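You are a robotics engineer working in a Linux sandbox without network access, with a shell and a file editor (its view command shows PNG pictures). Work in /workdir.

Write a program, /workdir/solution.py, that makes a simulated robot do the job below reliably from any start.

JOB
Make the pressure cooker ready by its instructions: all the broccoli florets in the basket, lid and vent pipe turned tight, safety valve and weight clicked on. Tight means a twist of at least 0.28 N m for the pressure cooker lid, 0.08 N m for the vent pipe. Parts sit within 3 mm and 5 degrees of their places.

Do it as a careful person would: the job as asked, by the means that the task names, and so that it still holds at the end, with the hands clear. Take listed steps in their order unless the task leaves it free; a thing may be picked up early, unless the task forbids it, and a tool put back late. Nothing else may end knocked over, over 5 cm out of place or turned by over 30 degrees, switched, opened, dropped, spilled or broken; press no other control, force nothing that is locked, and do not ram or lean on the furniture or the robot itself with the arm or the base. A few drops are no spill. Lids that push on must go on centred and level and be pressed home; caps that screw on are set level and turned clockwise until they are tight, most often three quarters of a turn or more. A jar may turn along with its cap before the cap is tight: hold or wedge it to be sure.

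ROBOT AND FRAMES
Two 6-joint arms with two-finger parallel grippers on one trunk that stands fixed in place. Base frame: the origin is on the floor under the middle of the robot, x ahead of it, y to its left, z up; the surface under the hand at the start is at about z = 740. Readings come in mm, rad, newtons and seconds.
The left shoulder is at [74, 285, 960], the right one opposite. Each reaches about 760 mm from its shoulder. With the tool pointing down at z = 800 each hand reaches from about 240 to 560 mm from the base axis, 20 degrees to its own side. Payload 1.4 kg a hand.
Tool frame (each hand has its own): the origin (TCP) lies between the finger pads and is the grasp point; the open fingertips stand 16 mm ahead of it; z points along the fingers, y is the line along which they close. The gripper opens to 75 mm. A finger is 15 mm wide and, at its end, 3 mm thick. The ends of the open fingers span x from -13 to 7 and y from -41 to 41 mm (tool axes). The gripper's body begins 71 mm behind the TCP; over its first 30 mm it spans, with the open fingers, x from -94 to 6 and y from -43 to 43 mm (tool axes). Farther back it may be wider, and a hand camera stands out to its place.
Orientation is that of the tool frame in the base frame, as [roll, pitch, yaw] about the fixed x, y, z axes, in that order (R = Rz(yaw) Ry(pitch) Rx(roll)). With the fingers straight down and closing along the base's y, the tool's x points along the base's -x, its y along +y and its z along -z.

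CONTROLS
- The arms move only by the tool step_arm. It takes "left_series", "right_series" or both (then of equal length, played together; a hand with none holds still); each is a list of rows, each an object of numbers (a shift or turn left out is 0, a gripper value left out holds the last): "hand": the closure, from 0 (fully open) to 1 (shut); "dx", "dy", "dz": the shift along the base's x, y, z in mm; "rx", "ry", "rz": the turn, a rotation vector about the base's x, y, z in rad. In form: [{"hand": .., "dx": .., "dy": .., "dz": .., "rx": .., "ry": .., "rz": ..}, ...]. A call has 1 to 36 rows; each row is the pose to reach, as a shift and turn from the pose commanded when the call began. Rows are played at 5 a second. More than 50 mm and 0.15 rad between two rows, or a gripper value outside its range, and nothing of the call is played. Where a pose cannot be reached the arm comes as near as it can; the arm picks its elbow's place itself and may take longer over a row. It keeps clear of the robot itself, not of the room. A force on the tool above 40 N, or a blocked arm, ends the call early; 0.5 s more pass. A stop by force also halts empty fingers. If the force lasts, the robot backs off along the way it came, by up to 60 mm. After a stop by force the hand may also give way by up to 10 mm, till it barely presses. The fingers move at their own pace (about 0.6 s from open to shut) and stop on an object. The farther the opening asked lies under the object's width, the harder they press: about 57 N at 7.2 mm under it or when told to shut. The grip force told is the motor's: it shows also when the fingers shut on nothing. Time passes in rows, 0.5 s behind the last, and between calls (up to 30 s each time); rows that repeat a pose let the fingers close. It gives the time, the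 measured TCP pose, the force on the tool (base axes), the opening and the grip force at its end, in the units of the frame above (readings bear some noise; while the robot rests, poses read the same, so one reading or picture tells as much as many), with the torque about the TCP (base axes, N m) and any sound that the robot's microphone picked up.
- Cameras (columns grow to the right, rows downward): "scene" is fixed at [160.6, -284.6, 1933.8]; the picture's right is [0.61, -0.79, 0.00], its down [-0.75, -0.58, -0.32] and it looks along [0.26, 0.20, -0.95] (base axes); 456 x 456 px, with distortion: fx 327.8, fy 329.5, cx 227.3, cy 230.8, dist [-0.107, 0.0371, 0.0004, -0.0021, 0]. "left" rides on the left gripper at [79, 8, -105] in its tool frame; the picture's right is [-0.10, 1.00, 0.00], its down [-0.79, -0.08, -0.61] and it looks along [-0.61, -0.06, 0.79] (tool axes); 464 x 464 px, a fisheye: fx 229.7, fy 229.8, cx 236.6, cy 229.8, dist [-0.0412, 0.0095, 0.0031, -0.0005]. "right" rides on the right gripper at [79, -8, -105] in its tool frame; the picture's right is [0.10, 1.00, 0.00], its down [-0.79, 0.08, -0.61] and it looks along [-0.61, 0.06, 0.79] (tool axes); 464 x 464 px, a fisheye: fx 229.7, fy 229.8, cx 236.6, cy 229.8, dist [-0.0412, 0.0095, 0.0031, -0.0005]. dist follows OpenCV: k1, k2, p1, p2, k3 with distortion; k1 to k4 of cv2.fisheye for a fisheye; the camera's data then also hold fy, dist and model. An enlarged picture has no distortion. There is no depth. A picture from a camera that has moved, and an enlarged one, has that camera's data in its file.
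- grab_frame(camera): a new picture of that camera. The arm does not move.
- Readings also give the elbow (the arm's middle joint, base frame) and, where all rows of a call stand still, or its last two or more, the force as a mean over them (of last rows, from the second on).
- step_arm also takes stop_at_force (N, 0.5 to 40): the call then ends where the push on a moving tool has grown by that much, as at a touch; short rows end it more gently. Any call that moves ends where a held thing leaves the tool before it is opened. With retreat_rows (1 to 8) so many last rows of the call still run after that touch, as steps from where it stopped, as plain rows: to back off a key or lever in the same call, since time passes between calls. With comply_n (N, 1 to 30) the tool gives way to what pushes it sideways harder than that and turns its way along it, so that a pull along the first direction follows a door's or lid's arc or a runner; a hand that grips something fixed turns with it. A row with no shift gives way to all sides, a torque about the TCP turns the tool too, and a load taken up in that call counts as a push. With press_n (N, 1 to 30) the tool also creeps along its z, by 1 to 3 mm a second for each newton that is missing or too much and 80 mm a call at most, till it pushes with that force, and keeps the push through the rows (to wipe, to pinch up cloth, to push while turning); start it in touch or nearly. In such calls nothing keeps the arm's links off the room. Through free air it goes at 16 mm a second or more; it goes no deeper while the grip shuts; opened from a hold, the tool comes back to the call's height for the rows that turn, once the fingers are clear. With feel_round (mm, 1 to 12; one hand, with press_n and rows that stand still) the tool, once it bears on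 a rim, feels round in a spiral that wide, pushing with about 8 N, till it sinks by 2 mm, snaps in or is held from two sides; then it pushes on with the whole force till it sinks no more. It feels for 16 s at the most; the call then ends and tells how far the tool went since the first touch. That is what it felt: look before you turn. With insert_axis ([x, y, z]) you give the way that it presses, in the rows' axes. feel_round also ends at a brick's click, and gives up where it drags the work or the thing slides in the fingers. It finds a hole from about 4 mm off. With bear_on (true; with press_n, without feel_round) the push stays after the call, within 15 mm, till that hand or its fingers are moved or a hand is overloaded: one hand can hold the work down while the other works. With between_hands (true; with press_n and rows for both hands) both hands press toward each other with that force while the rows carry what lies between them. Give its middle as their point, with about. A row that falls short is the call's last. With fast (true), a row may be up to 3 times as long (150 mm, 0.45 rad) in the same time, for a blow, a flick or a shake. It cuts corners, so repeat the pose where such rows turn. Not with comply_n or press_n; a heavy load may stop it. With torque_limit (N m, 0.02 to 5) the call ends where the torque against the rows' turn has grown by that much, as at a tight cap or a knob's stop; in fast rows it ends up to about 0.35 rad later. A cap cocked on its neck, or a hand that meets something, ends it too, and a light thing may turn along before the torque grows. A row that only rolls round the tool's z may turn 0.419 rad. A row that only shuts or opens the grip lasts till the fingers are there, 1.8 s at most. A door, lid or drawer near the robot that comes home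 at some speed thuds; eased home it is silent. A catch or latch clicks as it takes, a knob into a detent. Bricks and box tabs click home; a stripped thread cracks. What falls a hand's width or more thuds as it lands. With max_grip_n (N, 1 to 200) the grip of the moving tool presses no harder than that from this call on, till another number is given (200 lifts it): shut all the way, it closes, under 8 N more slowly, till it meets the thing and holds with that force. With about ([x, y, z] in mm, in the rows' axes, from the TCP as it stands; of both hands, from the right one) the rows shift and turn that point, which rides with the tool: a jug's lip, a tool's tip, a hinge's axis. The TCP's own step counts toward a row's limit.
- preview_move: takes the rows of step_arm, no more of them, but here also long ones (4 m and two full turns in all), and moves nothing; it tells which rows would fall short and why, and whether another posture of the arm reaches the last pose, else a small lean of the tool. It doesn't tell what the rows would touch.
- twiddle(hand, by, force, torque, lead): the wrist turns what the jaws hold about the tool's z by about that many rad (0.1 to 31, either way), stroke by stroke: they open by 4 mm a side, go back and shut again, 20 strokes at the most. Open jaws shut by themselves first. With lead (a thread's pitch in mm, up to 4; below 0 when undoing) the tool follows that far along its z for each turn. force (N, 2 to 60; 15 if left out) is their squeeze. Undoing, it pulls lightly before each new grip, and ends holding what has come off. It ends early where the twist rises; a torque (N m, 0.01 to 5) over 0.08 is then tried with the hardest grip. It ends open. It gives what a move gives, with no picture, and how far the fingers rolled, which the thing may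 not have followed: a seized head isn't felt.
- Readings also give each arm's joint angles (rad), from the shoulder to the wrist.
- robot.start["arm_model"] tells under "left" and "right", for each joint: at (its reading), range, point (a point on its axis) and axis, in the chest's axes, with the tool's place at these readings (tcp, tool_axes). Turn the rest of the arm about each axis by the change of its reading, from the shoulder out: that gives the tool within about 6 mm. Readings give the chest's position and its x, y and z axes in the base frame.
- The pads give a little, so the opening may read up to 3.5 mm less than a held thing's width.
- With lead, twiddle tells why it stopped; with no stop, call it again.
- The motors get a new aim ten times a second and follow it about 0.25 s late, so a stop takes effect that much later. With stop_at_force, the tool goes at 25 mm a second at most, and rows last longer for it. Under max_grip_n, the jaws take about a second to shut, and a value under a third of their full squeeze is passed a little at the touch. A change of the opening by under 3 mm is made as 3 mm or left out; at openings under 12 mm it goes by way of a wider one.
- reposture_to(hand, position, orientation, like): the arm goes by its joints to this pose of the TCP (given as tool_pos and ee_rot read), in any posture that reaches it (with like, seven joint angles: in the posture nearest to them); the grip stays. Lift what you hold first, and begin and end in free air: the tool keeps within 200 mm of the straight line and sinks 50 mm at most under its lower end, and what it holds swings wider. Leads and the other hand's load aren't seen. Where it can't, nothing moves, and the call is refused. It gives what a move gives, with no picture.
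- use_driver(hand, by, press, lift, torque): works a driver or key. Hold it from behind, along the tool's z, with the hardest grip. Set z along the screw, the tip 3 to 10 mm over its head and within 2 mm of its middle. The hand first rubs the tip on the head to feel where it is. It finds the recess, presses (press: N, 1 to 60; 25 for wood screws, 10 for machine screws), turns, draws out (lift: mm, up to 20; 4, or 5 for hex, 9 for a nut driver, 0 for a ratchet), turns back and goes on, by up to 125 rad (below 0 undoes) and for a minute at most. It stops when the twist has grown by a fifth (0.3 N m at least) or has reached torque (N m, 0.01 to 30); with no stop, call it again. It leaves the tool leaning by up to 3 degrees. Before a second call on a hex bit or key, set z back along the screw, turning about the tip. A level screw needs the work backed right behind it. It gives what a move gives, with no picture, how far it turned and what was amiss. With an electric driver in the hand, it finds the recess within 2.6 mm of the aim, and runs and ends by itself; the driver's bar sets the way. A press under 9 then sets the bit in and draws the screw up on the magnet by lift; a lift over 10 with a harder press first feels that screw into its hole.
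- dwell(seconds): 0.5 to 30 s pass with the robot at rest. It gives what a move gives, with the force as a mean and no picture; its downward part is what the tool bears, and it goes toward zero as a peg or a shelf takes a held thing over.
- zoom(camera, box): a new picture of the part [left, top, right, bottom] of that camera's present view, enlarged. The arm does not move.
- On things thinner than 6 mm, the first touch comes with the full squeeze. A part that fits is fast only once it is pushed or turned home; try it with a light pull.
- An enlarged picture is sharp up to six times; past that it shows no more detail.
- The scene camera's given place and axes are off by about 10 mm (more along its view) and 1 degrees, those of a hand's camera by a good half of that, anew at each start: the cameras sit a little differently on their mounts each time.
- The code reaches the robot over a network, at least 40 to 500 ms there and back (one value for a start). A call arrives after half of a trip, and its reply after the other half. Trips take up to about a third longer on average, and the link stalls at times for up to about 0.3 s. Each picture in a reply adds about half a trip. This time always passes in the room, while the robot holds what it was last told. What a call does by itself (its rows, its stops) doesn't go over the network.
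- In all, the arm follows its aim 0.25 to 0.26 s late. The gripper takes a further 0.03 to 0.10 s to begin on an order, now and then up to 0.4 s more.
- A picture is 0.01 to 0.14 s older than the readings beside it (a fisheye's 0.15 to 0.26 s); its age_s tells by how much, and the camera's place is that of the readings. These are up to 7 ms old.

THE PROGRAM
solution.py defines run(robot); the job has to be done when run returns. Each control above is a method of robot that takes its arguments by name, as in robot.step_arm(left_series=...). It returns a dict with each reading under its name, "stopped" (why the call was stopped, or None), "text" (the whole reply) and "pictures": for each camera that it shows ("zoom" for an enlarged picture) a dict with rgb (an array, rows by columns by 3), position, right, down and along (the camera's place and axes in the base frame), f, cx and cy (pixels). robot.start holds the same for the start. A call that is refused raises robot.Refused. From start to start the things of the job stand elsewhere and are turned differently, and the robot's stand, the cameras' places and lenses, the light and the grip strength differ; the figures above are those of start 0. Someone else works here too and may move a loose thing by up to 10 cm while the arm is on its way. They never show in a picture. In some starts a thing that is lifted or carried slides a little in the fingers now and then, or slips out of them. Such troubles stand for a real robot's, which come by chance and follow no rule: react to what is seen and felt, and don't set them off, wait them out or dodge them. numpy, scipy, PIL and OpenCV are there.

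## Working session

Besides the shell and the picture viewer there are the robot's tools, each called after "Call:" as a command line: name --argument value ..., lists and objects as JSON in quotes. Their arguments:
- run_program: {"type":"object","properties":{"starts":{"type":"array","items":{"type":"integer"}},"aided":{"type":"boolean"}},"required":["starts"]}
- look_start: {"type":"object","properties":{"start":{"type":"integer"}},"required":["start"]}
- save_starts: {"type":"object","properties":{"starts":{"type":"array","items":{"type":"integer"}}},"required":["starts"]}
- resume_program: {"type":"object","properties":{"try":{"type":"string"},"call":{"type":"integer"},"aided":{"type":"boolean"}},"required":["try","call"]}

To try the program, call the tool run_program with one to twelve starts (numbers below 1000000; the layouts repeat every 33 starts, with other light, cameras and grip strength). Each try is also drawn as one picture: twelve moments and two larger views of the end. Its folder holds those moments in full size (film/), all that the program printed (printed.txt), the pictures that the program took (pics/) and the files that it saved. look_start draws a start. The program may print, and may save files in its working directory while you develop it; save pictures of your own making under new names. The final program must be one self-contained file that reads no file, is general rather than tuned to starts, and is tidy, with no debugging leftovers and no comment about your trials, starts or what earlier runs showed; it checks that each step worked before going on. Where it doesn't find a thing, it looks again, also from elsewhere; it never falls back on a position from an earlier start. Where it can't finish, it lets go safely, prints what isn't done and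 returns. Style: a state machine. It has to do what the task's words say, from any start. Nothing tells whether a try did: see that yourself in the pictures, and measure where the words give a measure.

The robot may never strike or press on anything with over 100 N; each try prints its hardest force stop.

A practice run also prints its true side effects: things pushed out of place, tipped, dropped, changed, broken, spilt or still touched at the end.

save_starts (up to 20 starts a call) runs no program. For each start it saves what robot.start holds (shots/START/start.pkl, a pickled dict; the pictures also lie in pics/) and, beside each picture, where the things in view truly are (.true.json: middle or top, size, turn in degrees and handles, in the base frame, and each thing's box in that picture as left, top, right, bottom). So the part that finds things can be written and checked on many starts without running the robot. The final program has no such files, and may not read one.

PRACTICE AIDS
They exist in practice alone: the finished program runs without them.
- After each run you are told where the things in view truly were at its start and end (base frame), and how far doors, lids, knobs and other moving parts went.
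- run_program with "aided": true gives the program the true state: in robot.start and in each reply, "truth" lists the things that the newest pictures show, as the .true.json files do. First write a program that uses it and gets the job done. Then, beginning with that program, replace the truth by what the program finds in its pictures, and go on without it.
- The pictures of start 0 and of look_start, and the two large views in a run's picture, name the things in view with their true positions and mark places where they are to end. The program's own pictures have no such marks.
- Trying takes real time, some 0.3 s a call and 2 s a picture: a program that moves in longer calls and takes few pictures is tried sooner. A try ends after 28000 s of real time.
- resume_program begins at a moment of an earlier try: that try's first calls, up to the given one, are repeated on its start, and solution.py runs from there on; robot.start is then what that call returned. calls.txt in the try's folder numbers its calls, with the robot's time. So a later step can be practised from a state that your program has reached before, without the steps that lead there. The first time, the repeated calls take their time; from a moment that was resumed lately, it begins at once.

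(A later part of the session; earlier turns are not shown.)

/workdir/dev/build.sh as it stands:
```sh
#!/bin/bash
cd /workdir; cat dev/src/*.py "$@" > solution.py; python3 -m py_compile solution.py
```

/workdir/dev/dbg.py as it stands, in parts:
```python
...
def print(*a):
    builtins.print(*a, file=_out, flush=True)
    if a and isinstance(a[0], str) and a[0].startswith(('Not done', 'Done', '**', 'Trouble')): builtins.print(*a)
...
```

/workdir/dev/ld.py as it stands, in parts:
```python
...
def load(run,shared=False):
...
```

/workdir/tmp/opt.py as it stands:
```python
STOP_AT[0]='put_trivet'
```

```bash
cd /workdir && cat dev/src/80_job.py dev/dbg.py dev/mk.sh dev/e7.py
```

```text
# ---------------------------------------------------------------- the job's states

TRIVET_SEAT, BASKET_SEAT, RING_SEAT, LID_SEAT = 5.0, 30.0, 110.0, 108.0
PIPE_SEAT, VALVE_SEAT, WEIGHT_SEAT = STUD - 9.5 * UP, SOCKET - 7 * UP, STUD + 6 * UP
STEPS = {"put_trivet": "trivet in the pot", "put_basket": "basket on the trivet", "put_florets": "florets in the basket",
         "put_ring": "sealing ring on the pot", "put_lid": "lid on the pot", "tighten_lid": "lid turned tight",
         "put_pipe": "vent pipe turned tight", "put_valve": "safety valve clicked on", "put_weight": "weight clicked on"}
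MOST_TROUBLES = 8


class Job(Bench):
    """Each state does a step, checks it and names the state that comes next."""

    def __init__(self, robot):
        super().__init__(robot)
        self.troubles, self.undone = collections.Counter(), list(STEPS)
        self.way, self.pot_placed, self.aboard, self.greens = None, False, set(), np.zeros((0, 2))

    def next_step(self, done=None):
        self.undone = [step for step in self.undone if step != done]
        return self.undone[0] if self.undone else "finish"

    def look_around(self):
        self.survey((0, 8, -8)[sum(self.troubles.values()) % 3])
        return "draw_lid"

    def draw_lid(self):
        """Pull a far lid within reach while the pot is not yet under the arm."""
        arm, lid = self.left, self.lid
        for _ in range(4):
            farther = shifted(lid.frame, 10 * toward(arm.reach.bearing(lid.place)))
            if arm.reach.distance(lid.place) < 640 or taking_effort(arm, lid, farther, self.room(lid)) < np.inf:
                return "clear_way"
            self.pull_lid_nearer()
        raise Trouble("the lid does not come within reach")

    def loose(self):
        return [thing for thing in self.things[1:] if thing.frame is not None and thing not in self.aboard]

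    def clear_way(self):
        self.way, in_the_way = plan_way(self.pot, self.left.reach.foot, self.chart, self.loose())
        keep_off = np.array([[*point, SOLID, 100, 0] for point in self.way] + [[*self.way[-1], SOLID, 145, 0]])
        for thing in in_the_way:
            self.fetch(thing, keep_off=keep_off)
        return "slide_pot"

    def slide_pot(self):
        arm, pot = self.left, self.pot
        for attempt in range(7):
            self.pot_placed = flat_distance(pot.place, self.way[-1]) < 14 + 4 * attempt
            if self.pot_placed:
                return self.next_step()
            way = self.way[min(np.argmin(np.linalg.norm(self.way - pot.place[:2], axis=1)) + 1, len(self.way) - 1):]
            swing = wrap(2 * (arm.reach.bearing(way[-1]) - heading(pot.frame[:, 0]))) / 2
            frames = np.array([pot.frame] + [shifted(turned(pot.frame, turn(share * swing * UP)), [*(point - pot.place[:2]), 0])
                                             for point, share in zip(way, np.linspace(0, 1, len(way) + 1)[1:])])
            grips, drawbacks, _ = (np.array(part) for part in zip(*pot.grips()))
            grips = (spun(np.eye(4), ALL_ROUND)[:, None] @ grips).reshape(-1, 4, 4)
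            tools = frames[:, None] @ grips
            costs = effort(arm, tools, self.room(pot), pot.opening)
            reached = np.sum(np.cumsum(costs, 0) < np.inf, 0)
            pulling = np.mean(np.sum(unit(np.diff(frames[:, :2, 3], axis=0))[:, None]
                                     * unit(tools[1:, :, :2, 3] - frames[1:, None, :2, 3]), 2), 0)
            total = (costs[0] + np.mean(np.where(costs < np.inf, costs, 25), 0) + np.tile(drawbacks, len(ALL_ROUND))
                     - 4 * pulling + np.where(reached > 1, 0, np.inf))
            best = total.argmin()
            if total[best] == np.inf:
                raise Trouble("the pot is out of reach")
            if self.grasp(arm, pot, tools[0, best]):
                tools = frames[:reached[best]] @ inverse(frames[0]) @ arm.tool
                arm.follow(list(tools), 60.0)
                lag = (tools[-1] - arm.tool)[:3, 3] * [1, 1, 0]
                print("   lag", lag, arm.force)
                for sign in (1, -0.7):
                    arm.steer(shifted(arm.tool, sign * lag), 40.0)
                    print("   lag", (tools[-1] - arm.tool)[:3, 3], arm.force)
                self.let_go(arm, pot.release, 60)
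                view = self.look_into_pot(15)
                pot.frame = pot.find_turn([view], pot.frame)
        raise Trouble("the pot does not come to its place")

    def move_pot(self, frame):
        for thing in self.aboard:
            thing.frame = frame @ inverse(self.pot.frame) @ thing.frame
        self.pot.frame = frame

    def over_pot(self, thing):
        return thing.frame is not None and flat_distance(thing.place, self.pot.place) < self.pot.radius

    def look_down(self, place):
        """A picture from straight over that place."""
        arm = self.left
        tools = spun(pose(place), ALL_ROUND) @ grip([60, 0, 0], 85, 0)
        cost = effort(arm, tools, self.room(), FULL_OPENING) + [gap(tool, arm.tool)[1] for tool in tools]
        self.use(arm)
        arm.travel(arm.drawn_in(tools[cost.argmin()]), self.room(), FULL_OPENING)
        return arm.view()

    def look_into_pot(self, spread=8):
        """A picture from over the pot's middle, with the pot measured in it."""
        for _ in range(3):
            view = self.look_down(self.pot.middle)
            frame = self.pot.measure(view, spread)
            if frame is not None:
                self.move_pot(frame)
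                return view
            before, spread = self.pot.frame, 15
            self.search(self.left, self.pot)
            frame, self.pot.frame = self.pot.frame, before
            self.move_pot(frame)
        raise Trouble("the pot cannot be made out")

    def sight_pot(self):
        """Measure the pot past the thing in the left hand."""
        view = self.left.view()
        self.check_hold(self.left, view)
        frame = self.pot.measure(view.past(self.left.held), 4)
        if frame is None:
            raise Trouble("the pot is not where it was")
        return frame

    def bring_to_pot(self, thing, seats, drop):
        """Set a thing on one of those seats in the pot's frame, letting go that high over it."""
        arm, pot = self.left, self.pot
        self.fetch(thing, pot.frame @ raised(seats, max(drop, 0)))
        seat = raised(inverse(pot.frame) @ self.easiest(arm, pot.frame @ raised(seats, drop)), -drop)
        depth = max(pot.top - seat[2, 3], 10)
        arm.travel(arm.drawn_in(pot.frame @ raised(seat, depth + 14) @ inverse(arm.hold)), self.room())
        for _ in range(3):
            self.move_pot(self.sight_pot())
            goal = pot.frame @ raised(seat, depth + 8)
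            miss = flat_distance(apply(inverse(goal), thing.place), (0, 0))
            arm.settle(goal @ inverse(arm.hold), 40.0)
            if miss < 1.2:
                break
        if depth > 20:
            arm.settle(pot.frame @ raised(seat, depth / 2) @ inverse(arm.hold), 40.0)
        return self.leave_in_pot(thing, pot.frame @ raised(seat, drop) @ inverse(arm.hold))

    def leave_in_pot(self, thing, tool):
        arm = self.left
        arm.line(tool, 25.0, stop_at_force=14)
        if arm.opening < thing.width[0] or gap(arm.tool, tool)[0] > 8:
            raise Trouble("the %s did not get to its seat" % thing.name)
        tool = arm.tool
        self.let_go(arm, thing.release, self.under_brim(tool))
        return tool

    def under_brim(self, tool):
        """How far the tool has to rise to be clear of the pot."""
        return max(self.pot.place[2] + self.pot.top + 35 - tool[2, 3], 30)

    def put_in_pot(self, thing, height, drop, play):
        """Seat a round thing in the pot, and shift it until it is seen to be in the middle, within that play."""
        arm, pot = self.left, self.pot
        tool = None if self.over_pot(thing) else self.bring_to_pot(thing, spun(pose(height * UP), ALL_ROUND), drop)
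        for _ in range(5):
            view = self.look_into_pot()
            thing.frame = shifted(thing.frame, (pot.place[2] + height - thing.place[2]) * UP)
            thing.frame = thing.measure_in_pot(view, 15 if tool is None else 5)
            if thing.frame is None:
                raise Trouble("the %s is not in the pot" % thing.name)
            local = inverse(pot.frame) @ thing.frame
            print("   seated", thing.name, local[:3, 3], np.degrees(tilt_of(local)))
            if norm(local[:2, 3]) < play and tilt_of(local) < rad(3) and abs(local[2, 3] - height) < 6:
                return self.aboard.add(thing)
            if tool is None:
                tools = (thing.stances(raised(thing.frame, max(drop, 0)))[:, None]
                         @ np.array([one for one, _, fitting in thing.grips() if fitting])).reshape(-1, 4, 4)
                tool = tools[effort(arm, tools, self.room(thing), thing.release).argmin()]
            arm.travel(arm.drawn_in(raised(tool, self.under_brim(tool))), self.room(thing), thing.release)
            arm.settle(raised(tool, 1 if drop < 0 else -0.5), 50.0)
            arm.shut(thing.squeeze)
            shift = -pot.frame[:3, :2] @ local[:2, 3]
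            arm.held, arm.hold, arm.lifted = thing, inverse(arm.tool) @ thing.frame, False
            tool = shifted(arm.tool, shift)
            arm.steer(raised(arm.tool, 4), 20.0)
            arm.settle(raised(tool, 4), 20.0, 0.4)
            tool = self.leave_in_pot(thing, raised(tool, -1 if drop < 0 else 0.5))
        raise Trouble("the %s does not sit in the middle of the pot" % thing.name)

    def put_trivet(self):
        self.put_in_pot(self.trivet, TRIVET_SEAT, -1.0, 1.9)
        return self.next_step("put_trivet")

    def put_basket(self):
        self.put_in_pot(self.basket, BASKET_SEAT, -1.0, 1.6)
        return self.next_step("put_basket")

    def greens_in_basket(self):
        """The points of a 2 mm grid in the pot's frame at which the basket shows broccoli."""
        view = self.look_into_pot()
        grid = np.mgrid[-70:71:2, -70:71:2, BASKET_SEAT + 24:BASKET_SEAT + 25].T.reshape(-1, 3)
        grid = grid[np.hypot(grid[:, 0], grid[:, 1]) < 64]
        tint = tints(view.sample(view.sharp, view.project(apply(self.pot.frame, grid)))) - self.left.table_tint
        return grid[Floret.coloured(tint), :2]

    def put_florets(self):
        floret = next((one for one in self.florets if one not in self.aboard), None)
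        if floret is None:
            return self.next_step("put_florets")
        if not self.over_pot(floret):
            ahead = self.left.reach.bearing(self.pot.place) - heading(self.pot.frame[:, 0])
            slots = spun(np.eye(4), ahead + rad([0, 115, -115, 130, -130, 90, -90, 150, -150, 60, -60, 180, 30, -30]))
            slots = slots @ pose([-33, 0, BASKET_SEAT + 3])
            crowding = [np.sum(np.linalg.norm(self.greens - slot[:2, 3], axis=1) < 27) // 8 for slot in slots]
            self.bring_to_pot(floret, spun(np.eye(4), rad([-6, 0, 6])) @ slots[np.argmin(crowding)], 10.0)
        before, self.greens = self.greens, self.greens_in_basket()
        print("   greens", len(self.greens) * 4)
        if 4 * (len(self.greens) - len(before)) < Floret.area[0]:
            floret.frame, floret.fitted = None, False
            raise Trouble("the floret is not in the basket")
        self.aboard.add(floret)
        return "put_florets"

    def put_ring(self):
        self.put_in_pot(self.ring, RING_SEAT, 2.5, 2.4)
        return self.next_step("put_ring")

    def put_lid(self):
        if not self.over_pot(self.lid):
            self.lower_lid()
        before = self.pot.frame
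        self.lid.level = before[2, 3] + LID_SEAT
        self.lid.frame = shifted(self.lid.frame, (self.lid.level - self.lid.place[2]) * UP)
        self.look_at_lid()
        local = inverse(before) @ self.lid.frame
        if norm(local[:2, 3]) < 6 and local[2, 3] < LID_SEAT + 4.5 and tilt_of(local) < rad(2.5):
            return self.next_step("put_lid")
        self.move_pot(before)
        self.fetch(self.lid, keep_off=self.pot.obstacles())
        self.undone.insert(0, "put_ring")
        raise Trouble("the lid lay askew")

    def lower_lid(self):
        arm, pot, lid = self.left, self.pot, self.lid
        seats = spun(pose(LID_SEAT * UP), ALL_ROUND)
        self.fetch(lid, pot.frame @ seats)
        seat = inverse(pot.frame) @ self.easiest(arm, pot.frame @ seats)
        tool = pot.frame @ raised(seat, 35) @ inverse(arm.hold)
        aside = np.array([shifted(tool, side * tool[:3, 1]) for side in (-120, 120)])
        arm.travel(aside[np.argmin(effort(arm, aside, self.room(), lid.release))], self.room())
        frame = self.sight_pot()
        print("   pot past lid", frame[:3, 3] - pot.place)
        if flat_distance(frame[:3, 3], pot.place) > 4:
            self.move_pot(frame)
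        arm.travel(pot.frame @ raised(seat, 30) @ inverse(arm.hold), self.room())
        self.check_hold(arm)
        arm.settle(pot.frame @ raised(seat, 16) @ inverse(arm.hold), 30.0, 0.6)
        arm.line(pot.frame @ raised(seat, -2) @ inverse(arm.hold), 12.0, stop_at_force=14)
        height = apply(inverse(pot.frame), (arm.tool @ arm.hold)[:3, 3])[2]
        print("   lid down at", height, arm.force, arm.stopped)
        if arm.opening < lid.width[0] or height > LID_SEAT + 4.5:
            raise Trouble("the lid does not go down over the rim")
        self.let_go(arm, lid.release)

    def look_at_lid(self):
        """Measure the lid on the pot from above."""
        lid = self.lid
        for _ in range(3):
            view = self.look_down(lid.middle + 20 * UP)
            frame = lid.measure(view, 12)
            if frame is not None:
                lid.frame = lid.find_turn([view], frame)
                self.move_pot(shifted(self.pot.frame, (lid.place - self.pot.place) * [1, 1, 0]))
                print("   lid", lid.place - self.pot.place, np.degrees(tilt_of(lid.frame)), np.degrees(heading(lid.frame[:, 0])))
                return
            self.search(self.left, lid)
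        raise Trouble("the lid cannot be made out")

    def wound_back(self, thing, opening):
        """The upright grip on a thing that leaves the wrist most room to turn it clockwise, and that room."""
        arm = self.left
        tools = spun(levelled(thing.frame), rad(np.arange(0, 360, 5))) @ thing.grip(0)
        free = effort(arm, tools, self.room(thing), opening) < np.inf
        room = np.array([np.argmin(np.r_[np.roll(free, -index - 1)[::-1], False]) for index in range(len(free))])
        if room.max() < 6:
            raise Trouble("there is no room to turn the " + thing.name)
        return tools[room.argmax()], rad(5) * (room.max() - 1)

    def tighten(self, thing, torques, press, step, least_turn):
        """Turn a thing clockwise, stroke by stroke, until it twice resists with the stroke's torque."""
        arm = self.left
        for torque in torques:
            tool, room = self.wound_back(thing, thing.opening)
< truncated lines 288-333 >
...        if norm(miss[:2, 3]) < 0.7 and tilt_of(miss) < rad(1.5):
                break
            arm.steer(lid.frame @ raised(mouth, 15) @ inverse(arm.hold), 20.0)
        return lid.frame @ mouth

    def put_on_lid(self, thing, mark, edges, mouth, depth):
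        """Fetch a fitting and slide it that deep onto its seat, of which the mouth is a point on the lid."""
        arm, lid = self.left, self.lid
        mouths = spun(pose(mouth), ALL_ROUND)
        self.fetch(thing, lid.frame @ raised(mouths, -depth))
        clicks = arm.clicks
        mouth = raised(inverse(lid.frame) @ self.easiest(arm, lid.frame @ raised(mouths, -depth)), depth)
        for attempt in range(4):
            goal = self.line_up(thing, mark, edges, mouth)
            arm.settle(raised(goal, 3) @ inverse(arm.hold), 20.0, 0.6, 2)
            if attempt:
                arm.line(goal @ inverse(arm.hold), 10.0)
                arm.play([arm.tool] * 3, press_n=8, feel_round=3)
            else:
                arm.line(raised(goal, -depth) @ inverse(arm.hold), 10.0, stop_at_force=12)
            thing.frame = arm.tool @ arm.hold
            self.sight_lid(thing)
            self.check_hold(arm)
            local = apply(inverse(lid.frame @ mouth), thing.place)
            say(arm, "on lid %s" % local)
            if local[2] < -depth / 2 and norm(local[:2]) < 3:
                thing.clicked = arm.clicks > clicks
                return self.let_go(arm, thing.release, 30)
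            arm.line(raised(arm.tool, 15), 20.0)
        raise Trouble("the %s does not go onto its seat" % thing.name)

    def sits_on_lid(self, thing, seat, above):
        """Whether a look from close by shows the fitting upright on that point of the lid, or up to so much above."""
        arm, lid = self.left, self.lid
        if not self.over_pot(thing):
            return False
        axes = levelled(thing.frame)[:3, :3]
        thing.frame = pose(apply(lid.frame, seat), axes)
        tools = spun(thing.frame, ALL_ROUND) @ thing.grip(0)
        cost = effort(arm, tools, self.room(thing), thing.opening) + [3 * gap(tool, arm.tool)[1] for tool in tools]
        arm.travel(raised(tools[cost.argmin()], 36), self.room(), thing.opening)
        self.sight_lid()
        thing.frame = pose(apply(lid.frame, seat + above / 2 * UP), axes)
        view = arm.close_view(thing.middle, 30)
        found = max((fit(view, thing.edges, frame, leeway(1.5, 1 + above / 2, 0.02, 0.2), 4, thing.pivot)
                     for frame in spun(thing.frame, rad([0, 20, 40]))), key=lambda one: one.score)
        local = apply(inverse(lid.frame), found.place) - seat
        print("   sits", thing.name, local, np.degrees(tilt_of(found.frame)), round(found.score, 2))
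        sits = found.score > thing.least_score and norm(local[:2]) < 3 and -3.5 < local[2] < above + 2.5
        if sits:
            thing.frame, thing.level, thing.fitted = found.frame, found.place[2], True
        elif not thing.clicked and thing.wound < np.pi:
            thing.frame, thing.fitted = None, False
        return sits

    def put_pipe(self):
        if not self.sits_on_lid(self.pipe, PIPE_SEAT, 5) and self.pipe.wound < np.pi:
            self.pipe.wound = 0.0
            self.put_on_lid(self.pipe, pose(STUD), stud_edges, STUD, 5.3)
            return "put_pipe"
        self.tighten(self.pipe, [0.12] * 12, 5, rad(8), 4 * np.pi)
        self.look_at_lid()
        if not self.sits_on_lid(self.pipe, PIPE_SEAT, 0):
            raise Trouble("the vent pipe is not screwed down")
        return self.next_step("put_pipe")

    def click_on(self, thing, seat):
        """Press a fitting home with the shut fingertips, and listen for its click."""
        arm = self.left
        tools = spun(levelled(thing.frame), ALL_ROUND) @ grip([1, 0, thing.top], FINGERTIP, 0)
        cost = effort(arm, tools, self.room(thing), 0.0) + [3 * gap(tool, arm.tool)[1] for tool in tools]
        tool, clicks = tools[cost.argmin()], arm.clicks
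        arm.travel(raised(tool, 14), self.room(), 0.0)
        arm.settle(raised(tool, 4), 20.0, 0.7)
        arm.line(tool, 10.0)
        for force in (20, 30, 30):
            arm.play([arm.tool] * 12, press_n=force)
            say(arm, "pressed")
            thing.clicked |= arm.clicks > clicks
            if thing.clicked:
                break
        arm.line(raised(tool, 15), 20.0)
        if not self.sits_on_lid(thing, seat, 0) or not thing.clicked:
            raise Trouble("the %s has not clicked on" % thing.name)

    def put_valve(self):
        if not self.sits_on_lid(self.valve, VALVE_SEAT, 3) and not self.valve.clicked:
            self.put_on_lid(self.valve, pose(SOCKET), socket_edges, SOCKET, 4.5)
            return "put_valve"
        self.click_on(self.valve, VALVE_SEAT)
        return self.next_step("put_valve")

    def put_weight(self):
        if not self.sits_on_lid(self.weight, WEIGHT_SEAT, 4) and not self.weight.clicked:
            mark = pose(PIPE_SEAT, levelled(inverse(self.lid.frame) @ self.pipe.frame)[:3, :3])
            self.put_on_lid(self.weight, mark, pipe_edges, PIPE_SEAT + self.pipe.top * UP, 13.0)
            return "put_weight"
        self.click_on(self.weight, WEIGHT_SEAT)
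        return self.next_step("put_weight")

    def recover(self):
        """Free the hands, see where the pot is now, and take up the work again."""
        for arm in self.arms:
            self.free_hand(arm)
        if self.chart is None:
            return "look_around"
        if "put_lid" not in self.undone:
            self.look_at_lid()
        elif not self.over_pot(self.lid):
            if not self.pot_placed:
                return "clear_way" if self.way is not None or self.troubles["put_trivet"] > 3 else "draw_lid"
            self.look_into_pot()
            if "put_ring" in self.undone and flat_distance(self.pot.place, self.way[-1]) > 25:
                return "clear_way"
        return self.next_step()

    def finish(self):
        """Bring the hands clear and tell how far the job has got."""
        for arm in self.arms:
            with contextlib.suppress(Trouble):
                self.free_hand(arm)
            with contextlib.suppress(Trouble):
                self.park(arm)
        print("Not done: " + ", ".join(STEPS[step] for step in self.undone) if self.undone else "Done.")
        return None


def carry_out(job, state):
    while state is not None:
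        try:
            state = getattr(job, state)()
        except Trouble as trouble:
            print("Trouble: %s." % trouble)
            job.troubles[job.next_step()] += 1
            state = "recover" if job.troubles[job.next_step()] < MOST_TROUBLES else "finish"


def run(robot):
    carry_out(Job(robot), "look_around")


# ---- development only
import io, os, pickle, time
np.set_printoptions(precision=1, suppress=True, linewidth=200)
LOG, TAG, TRUTH, CALLS = [], [''], {}, [0]
VERBOSE = 1
import builtins
_out = open('debug.txt', 'w')
def print(*a):
    builtins.print(*a, file=_out, flush=True)
    if a and isinstance(a[0], str) and a[0].startswith(('Not done', 'Done', '**', 'Trouble')): builtins.print(*a)
_call, _fit, _view = Arm.call, fit, Arm.view
def _logged_call(self, control, **arguments):
    reply = _call(self, control, **arguments)
    CALLS[0] += 1
    if reply.get('stopped'): print('   !! stopped', self.side, reply['stopped'])
    odd = [l for l in reply.get('text', '').split('\n') if l.strip() and not l.startswith(('stops so far', 'left_', 'right_', 'chest', 't:', 'taken', 'left joints', 'right joints', 'truth', 'stopped in')) and control not in ('zoom', 'grab_frame')]
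    if odd: print('   ~~', odd)
    if 'pictures' in reply and len(reply['pictures']):
        p = dict(list(reply['pictures'].values())[0])
        p['rgb'] = cv2.imencode('.png', p['rgb'])[1]
        LOG.append(dict(tag=TAG[0], side=self.side, pic=p, tool=self.reading, mount=self.mount.copy(), errors=self.errors.copy(), opening=self.opening, t=reply.get('t'),
                        q=self.readings.get(self.side + '_joint angles'), truth=reply.get('truth'), fits=[], call=CALLS[0], tint=self.table_tint))
    return reply
Arm.call = _logged_call
def _logged_view(self, box=None):
    view = _view(self, box); view.index = len(LOG) - 1
    return view
Arm.view = _logged_view
def true_near(view, frame, name):
    ts = [t for t in LOG[view.index]['truth'] or [] if name.split()[-1] == t['name'].split()[-1]]
    return min(ts, key=lambda t: norm(np.array(t['centre']) - frame[:3, 3]), default=None)
def fit(view, model, guess, information, search=0.0, height=0.0):
    f = _fit(view, model, guess, information, search, height)
    if TAG[0] != 'look_around' and hasattr(view, 'index') and view.index < len(LOG):
        rows = model(apply(inverse(f.frame), view.eye)); u = view.project(apply(f.frame, rows[:, :3]))
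        name = getattr(model, '__name__', '?').replace('_edges', '')
        LOG[view.index]['fits'].append(dict(name=name, pixels=u[view.shows(u)], score=f.score, frame=f.frame, guess=guess))
        if VERBOSE and (f.score > .45 or len(LOG[view.index]['fits']) < 2):
            t = true_near(view, f.frame, name)
            extra = ''
            if t:
                c = apply(f.frame, [0, 0, t['size'][2] / 2]); extra = 'true %s y%.0f t%.0f err %s' % (t['centre'], t['yaw'], t['tilt'], c - t['centre'])
            print('   #%d %s s%.2f v%.2f at %s tilt %s d %s %s' % (view.index, name, f.score, f.seen, f.place, np.degrees(f.frame[:2, 2]), f.place - guess[:3, 3], extra))
    return f
def save_log():
    pickle.dump(LOG, open('log.pkl', 'wb'))
class _P(pickle.Pickler):
    def persistent_id(self, o):
        if o is self.robot: return 'robot'
        if isinstance(o, type) and globals().get(o.__name__) is o and o.__module__ == __name__: return o.__name__
class _U(pickle.Unpickler):
    def persistent_load(self, k): return self.robot if k == 'robot' else globals()[k]
def dump(robot, job, state):
    with open('state_%03d_%s.pkl' % (CALLS[0], state), 'wb') as f:
        p = _P(f); p.robot = robot; p.dump((job, state, CALLS[0]))
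def resume(robot, path):
    u = _U(open(path, 'rb')); u.robot = robot
    job, state, CALLS[0] = u.load()
    print('   resume gap', gap(job.left.reading, pose(robot.start['left_tool_pos'], job.left.reading[:3, :3]))[0])
    job.left.readings.update({k: v for k, v in robot.start.items() if k.startswith(('left_', 'right_'))})
    state = RESUME[1] or state
    return job, state
def _wrap_state(name):
    method = getattr(Job, name)
    def state(self):
        TAG[0] = name; dump(self.left.robot, self, name)
        print('==', name, 'call', CALLS[0], 'cpu %.0f' % time.process_time())
        if name == STOP_AT[0]: raise SystemExit
        return method(self)
    setattr(Job, name, state)
STOP_AT = [None]
for _n in [n for n, v in list(vars(Job).items()) if callable(v) and v.__code__.co_argcount == 1 and any(('"%s"' % n) in l for l in open('/workdir/dev/src/80_job.py'))]: _wrap_state(_n)
_plan_move = plan_move
def plan_move(thing, *a, **k):
    m = _plan_move(thing, *a, **k)
    if m is None: print('   plan', thing.name, None); return m
    print('   plan %s: %s cost %.1f lean %.0f roll %.0f spot %s' % (thing.name, m.arm.side, m.cost, np.degrees(np.arccos(-m.tool[2, 2])), np.degrees(m.arm.reach.posture(m.tool)[5]), m.spot and (m.spot[0][:3, 3], 'lying' * int(is_lying(m.spot[0])))))
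    return m
_shut = Arm.shut
def _logged_shut(self, squeeze):
    a = self.tool; _shut(self, squeeze)
    print('   shut %.1f force %.1f moved %s F %s' % (self.opening, self.readings[self.side + '_gripper_force'], self.tool[:3, 3] - a[:3, 3], self.force))
Arm.shut = _logged_shut
_run = run
RESUME = [None, None]
def run(robot):
    try:
        if RESUME[0]:
            job, state = resume(robot, RESUME[0])
            if 'carry_out' in globals(): carry_out(job, state)
            else:
                while state != 'stop': state = getattr(job, state)()
        else: _run(robot)
    except SystemExit: pass
    except Exception:
        import traceback; print(' ', traceback.format_exc()); print('**', traceback.format_exc()[-300:])
    finally: save_log()

_fm = Floret.measure
def _floret_measure(self, view, spread):
    f = _fm(self, view, spread)
    t = f is not None and true_near(view, f, 'floret')
    print('   #%d floret' % view.index, None if f is None else (f[:3, 3], round(np.degrees(heading(f[:, 0])))), t and (t['centre'], t['yaw'] + 90, t['tilt'], apply(inverse(f), t['centre'])))
    if f is not None: LOG[view.index]['fits'].append(dict(name='floret', pixels=view.project(apply(f, [(x, 0, 21) for x in range(-38, 13, 2)] + [(0, y, 21) for y in range(-23, 24, 2)])), score=1, frame=f))
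    return f
Floret.measure = _floret_measure


def say(arm,tag):
    print('  ',tag,'z %.1f'%arm.tool[2,3],arm.tool[:2,3],'F',arm.force,'T',np.array(arm.readings[arm.side+'_wrist_torque'])*1000,'roll %.0f'%np.degrees(arm.reach.posture(arm.tool)[5]),'open %.1f'%arm.opening)
def truth(arm,*names):
    arm.view(); print('   truth',[(t['name'].split()[-1],t['centre'],t['yaw'],t['tilt']) for t in LOG[-1]['truth'] or [] if t['name'].split()[-1] in names])
MOST_TROUBLES = 4
_call2 = Arm.call
def _capped(self, control, **a):
    if CALLS[0] > CAP[0]: print('** call cap'); raise SystemExit
    return _call2(self, control, **a)
CAP = [1000]
Arm.call = _capped
#!/bin/bash
# mk.sh [stop_state|-] [resume pickle] : development build
cd /workdir; { [ -n "$1" ] && [ "$1" != - ] && echo "STOP_AT[0]='$1'"; [ -n "$2" ] && echo "RESUME[0]='$(realpath $2)'"; true; } > tmp/opt.py
dev/build.sh dev/dbg.py tmp/opt.py $3
def lidtruth(arm):
    arm.view(); t=[t for t in LOG[-1]['truth'] if t['name'].endswith('lid')]
    return (t[0]['centre'],t[0]['yaw'],t[0]['tilt']) if t else None
def _exp(self):
    arm,lid=self.left,self.lid; TAG[0]='x'
    self.use(arm)
    for roll,lean,force,r in ((90,55,10,45),(90,55,20,45),(0,48,12,45),(0,45,20,45),(-90,45,20,45)):
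        b=arm.reach.bearing(lid.place)
        def at():
            touch=lid.place-r*toward(b)+(26 if r<76 else 17)*UP
            return pose(touch,tool_axes(b+rad(roll),rad(lean),b))@pose(-FINGERTIP*UP)
        tool=at()
        print('try',roll,lean,force,r,'slack',arm.slack(tool),'clear',arm.clearance(self.room(lid),tool[None],hand_shape(0.)))
        if arm.slack(tool)<0: continue
        arm.travel(arm.drawn_in(raised(tool,55)),self.room(),0.0)
        print('  sight',self.sight(arm,lid,20),lidtruth(arm)); tool=at()
        arm.settle(raised(tool,12),40.0,1.5); arm.line(tool,20.0); say(arm,'touch')
        for _ in range(8):
            if arm.force[2]>force: break
            arm.line(raised(arm.tool,-3),20.0); say(arm,'pressed')
        arm.line(shifted(arm.tool,-20*toward(b)),15.0); say(arm,'pulled')
        print('**  after',roll,force,lidtruth(arm))
        arm.line(arm.drawn_in(raised(arm.tool,65)),50.0)
        print('  sight',self.sight(arm,lid,25),lidtruth(arm))
    raise SystemExit
Job.clear_way=_exp
```

```bash
cd /workdir && sed -n 278,336p dev/src/80_job.py; cat dev/see.py; grep -v '^   #' runs/020_start2/debug.txt | head -60
```

```text
        room = np.array([np.argmin(np.r_[np.roll(free, -index - 1)[::-1], False]) for index in range(len(free))])
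        if room.max() < 6:
            raise Trouble("there is no room to turn the " + thing.name)
        return tools[room.argmax()], rad(5) * (room.max() - 1)

    def tighten(self, thing, torques, press, step, least_turn):
        """Turn a thing clockwise, stroke by stroke, until it twice resists with the stroke's torque."""
        arm = self.left
        for torque in torques:
            tool, room = self.wound_back(thing, thing.opening)
            if not self.grasp(arm, thing, tool):
                raise Trouble("the %s is not where it was" % thing.name)
            made = arm.twist(thing.place, room - rad(15), step, press_n=press, torque_limit=torque)
            thing.wound += made
            print("   twisted", np.degrees(made), np.degrees(room), np.degrees(thing.wound))
            if "torque" in str(arm.stopped):
                made = arm.twist(thing.place, rad(15), rad(1.5), press_n=press, torque_limit=torque * (1 if thing.wound > least_turn else 1.4))
                thing.wound += made
                print("   again", np.degrees(made))
            tight = "torque" in str(arm.stopped)
            self.let_go(arm, thing.release, 30)
            if tight:
                return
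        raise Trouble("the %s does not get tight" % thing.name)

    def tighten_lid(self):
        self.tighten(self.lid, (0.45, 0.45, 0.36, 0.36), 28, rad(4), rad(50))
        self.look_at_lid()
        return self.next_step("tighten_lid")

    def sight_lid(self, *covers):
        frame = self.lid.measure(self.left.view().past(*covers), 8)
        if frame is None:
            raise Trouble("the lid is not where it was")
        self.lid.frame = frame

    def line_up(self, thing, mark, edges, mouth):
        """Hold a fitting over the mouth of its seat, by pictures that show both it and a mark on the lid.

        Mark and mouth are frames on the lid. Gives the fitting's frame at the mouth.
        """
        arm, lid = self.left, self.lid
        arm.travel(lid.frame @ raised(mouth, 19) @ inverse(arm.hold), self.room())
        thing.frame = arm.tool @ arm.hold
        self.sight_lid(thing)
        for _ in range(6):
            view = arm.close_view(apply(lid.frame @ mouth, 14 * UP), 30)
            self.check_hold(arm, view)
            found = fit(view.past(thing), edges, lid.frame @ mark, leeway(2.5, 0.4, 0.004, 0.15), 3)
            if found.score > 0.3 and found.seen > 0.3:
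                swing = heading(apply(inverse(lid.frame), found.place)) - heading(mark[:3, 3])
                lid.frame = spun(lid.frame, [swing])[0]
                lid.frame = shifted(lid.frame, found.place - (lid.frame @ mark)[:3, 3])
            miss = inverse(lid.frame @ mouth) @ thing.frame
            print("   miss", miss[:3, 3], np.degrees(miss[:2, 2]), round(found.score, 2))
            if norm(miss[:2, 3]) < 0.7 and tilt_of(miss) < rad(1.5):
                break
            arm.steer(lid.frame @ raised(mouth, 15) @ inverse(arm.hold), 20.0)
        return lid.frame @ mouth
import sys,pickle,glob,cv2,numpy as np
run=sorted(glob.glob('/workdir/runs/%s*'%sys.argv[1]))[-1]; L=pickle.load(open(run+'/log.pkl','rb')); ims=[]
a=sys.argv[2:]; raw='-r' in a; big='-b' in a; a=[x for x in a if x[0]!='-' or x[1].isdigit()]
idx=[]
for x in a: idx+=list(range(*map(int,x.split(':')))) if ':' in x else [int(x)]
S=2 if big else 1
for i in idx:
    e=L[i]; im=cv2.imdecode(e['pic']['rgb'],1); im=cv2.resize(im,None,fx=S,fy=S,interpolation=cv2.INTER_CUBIC); im=(255*(im/255.)**.7).astype(np.uint8)
    best={}
    for f in e['fits']:
        if f['name'] not in best or f['score']>best[f['name']]['score']: best[f['name']]=f
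    for f,c in zip([] if raw else best.values(),[(0,255,0),(255,0,255),(0,255,255),(255,255,0)]):
        for p in f['pixels']: cv2.circle(im,tuple(int(round(k)) for k in (p+.5)*S-.5),S-1,c,-1)
    cv2.putText(im,'%d %s'%(i,' '.join('%s %.2f'%(f['name'],f['score']) for f in best.values())),(4,14),0,.45,(255,255,0),1); ims.append(im)
c=min(len(ims),2 if big else 3 if len(ims) in(3,5,6,9) else 4)
while len(ims)%c: ims.append(0*ims[0])
cv2.imwrite('/workdir/tmp/a.png',np.vstack([np.hstack(ims[i:i+c]) for i in range(0,len(ims),c)])[...,::-1])
== look_around call 0 cpu 0
== draw_lid call 32 cpu 11
   shut 28.1 force 15.2 moved [1.  0.2 1.9] F [-0.6  0.1  0.9]
   !! stopped left stopped in row 6 (left hand): the held thing left the tool; the commanded pose is now the measured one
Trouble: the left arm was stopped: stopped in row 6 (left hand): the held thing left the tool; the commanded pose is now the measured one.
== recover call 43 cpu 11
== draw_lid call 45 cpu 11
   shut 28.6 force 13.4 moved [1.  0.7 2.3] F [-1.8 -0.6  2.4]
   !! stopped left stopped in row 5 (left hand): the held thing left the tool; the commanded pose is now the measured one
Trouble: the left arm was stopped: stopped in row 5 (left hand): the held thing left the tool; the commanded pose is now the measured one.
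== recover call 54 cpu 12
== draw_lid call 56 cpu 12
   shut 28.6 force 13.0 moved [1.6 0.3 2.2] F [-1.7 -1.   2.1]
   !! stopped left stopped in row 5 (left hand): the held thing left the tool; the commanded pose is now the measured one
Trouble: the left arm was stopped: stopped in row 5 (left hand): the held thing left the tool; the commanded pose is now the measured one.
== recover call 65 cpu 12
== draw_lid call 67 cpu 12
   shut 28.4 force 14.4 moved [ 1.  -0.2  1.5] F [-3.9 -0.7  0.9]
   !! stopped left stopped in row 5 (left hand): the held thing left the tool; the commanded pose is now the measured one
Trouble: the left arm was stopped: stopped in row 5 (left hand): the held thing left the tool; the commanded pose is now the measured one.
== finish call 78 cpu 13
Not done: trivet in the pot, basket on the trivet, florets in the basket, sealing ring on the pot, lid on the pot, lid turned tight, vent pipe turned tight, safety valve clicked on, weight clicked on
```

```bash
cd /workdir && ls runs/020_start2 runs/020_start2/film | head -50; python3 dev/see.py runs/020_start2 20:24 2>&1 | tail -3; python3 - <<'E'
import json,glob
for s in (2,11):
    f=glob.glob(f'/workdir/shots/{s}/pics/*scene*.true.json')[0]
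    d=json.load(open(f))
    d=d if isinstance(d,list) else d.get('things',d)
    for t in d:
        if 'lid' in t['name']: print(t)
E
```

```text
runs/020_start2:
calls.txt
debug.txt
film
film.png
log.pkl
pics
printed.txt
solution.py
state_000_look_around.pkl
state_032_draw_lid.pkl
state_043_recover.pkl
state_045_draw_lid.pkl
state_054_recover.pkl
state_056_draw_lid.pkl
state_065_recover.pkl
state_067_draw_lid.pkl
state_078_finish.pkl

runs/020_start2/film:
00_0s.png
01_14s.png
02_26s.png
03_34s.png
04_58s.png
05_69s.png
06_81s.png
07_92s.png
08_104s.png
09_110s.png
10_123s.png
11_135s.png
    run=sorted(glob.glob('/workdir/runs/%s*'%sys.argv[1]))[-1]; L=pickle.load(open(run+'/log.pkl','rb')); ims=[]
        ~~~~~~~~~~~~~~~~~~~~~~~~~~~~~~~~~~~~~~~~~~~~~~~~~~^^^^
IndexError: list index out of range
{'name': 'pressure cooker lid', 'centre': [745.0, 379.0, 769.0], 'size': [195.0, 195.0, 58.0], 'yaw': -98.0, 'tilt': 0, 'foot_top_z': [740.0, 798.0], 'box': [100, 158, 154, 211]}
{'name': 'pressure cooker lid', 'centre': [790.0, 476.0, 769.0], 'size': [195.0, 195.0, 58.0], 'yaw': 52.0, 'tilt': 0, 'foot_top_z': [740.0, 798.0], 'box': [117, 129, 165, 172]}
```

```bash
cd /workdir && python3 dev/see.py 020_start2 20:24 -r -b 2>&1 | tail -3; grep '^   #' runs/020_start2/debug.txt | head -12
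```

```text
   #20 far_lid s0.58 v0.91 at [750.9 378.7 743.8] tilt [-0.2  0.2] d [ 6.4 -6.1  3.8] 
   #21 far_lid s0.57 v0.87 at [751.2 377.  742.5] tilt [-0.3  0.4] d [ 0.3 -1.3  1.1] 
   #22 far_lid s0.58 v0.91 at [749.2 378.2 740.9] tilt [0.  0.4] d [-2.1  1.2 -0.2] 
   #23 far_lid s0.57 v0.88 at [748.5 380.9 740.5] tilt [-0.   0.3] d [-0.8  2.5 -0.2] 
   #24 far_lid s0.59 v0.91 at [750.8 378.  740.4] tilt [0.3 0.3] d [ 2.4 -2.8 -0.1] 
   #25 far_lid s0.57 v0.88 at [751.1 377.9 740.2] tilt [0.1 0.2] d [ 0.2 -0.2 -0.1] 
   #26 far_lid s0.59 v0.91 at [751.3 378.7 740.6] tilt [0.3 0.2] d [0.2 0.7 0.4] 
   #27 far_lid s0.58 v0.88 at [750.9 381.3 740.1] tilt [-0.   0.3] d [-0.5  2.5 -0.4] 
```

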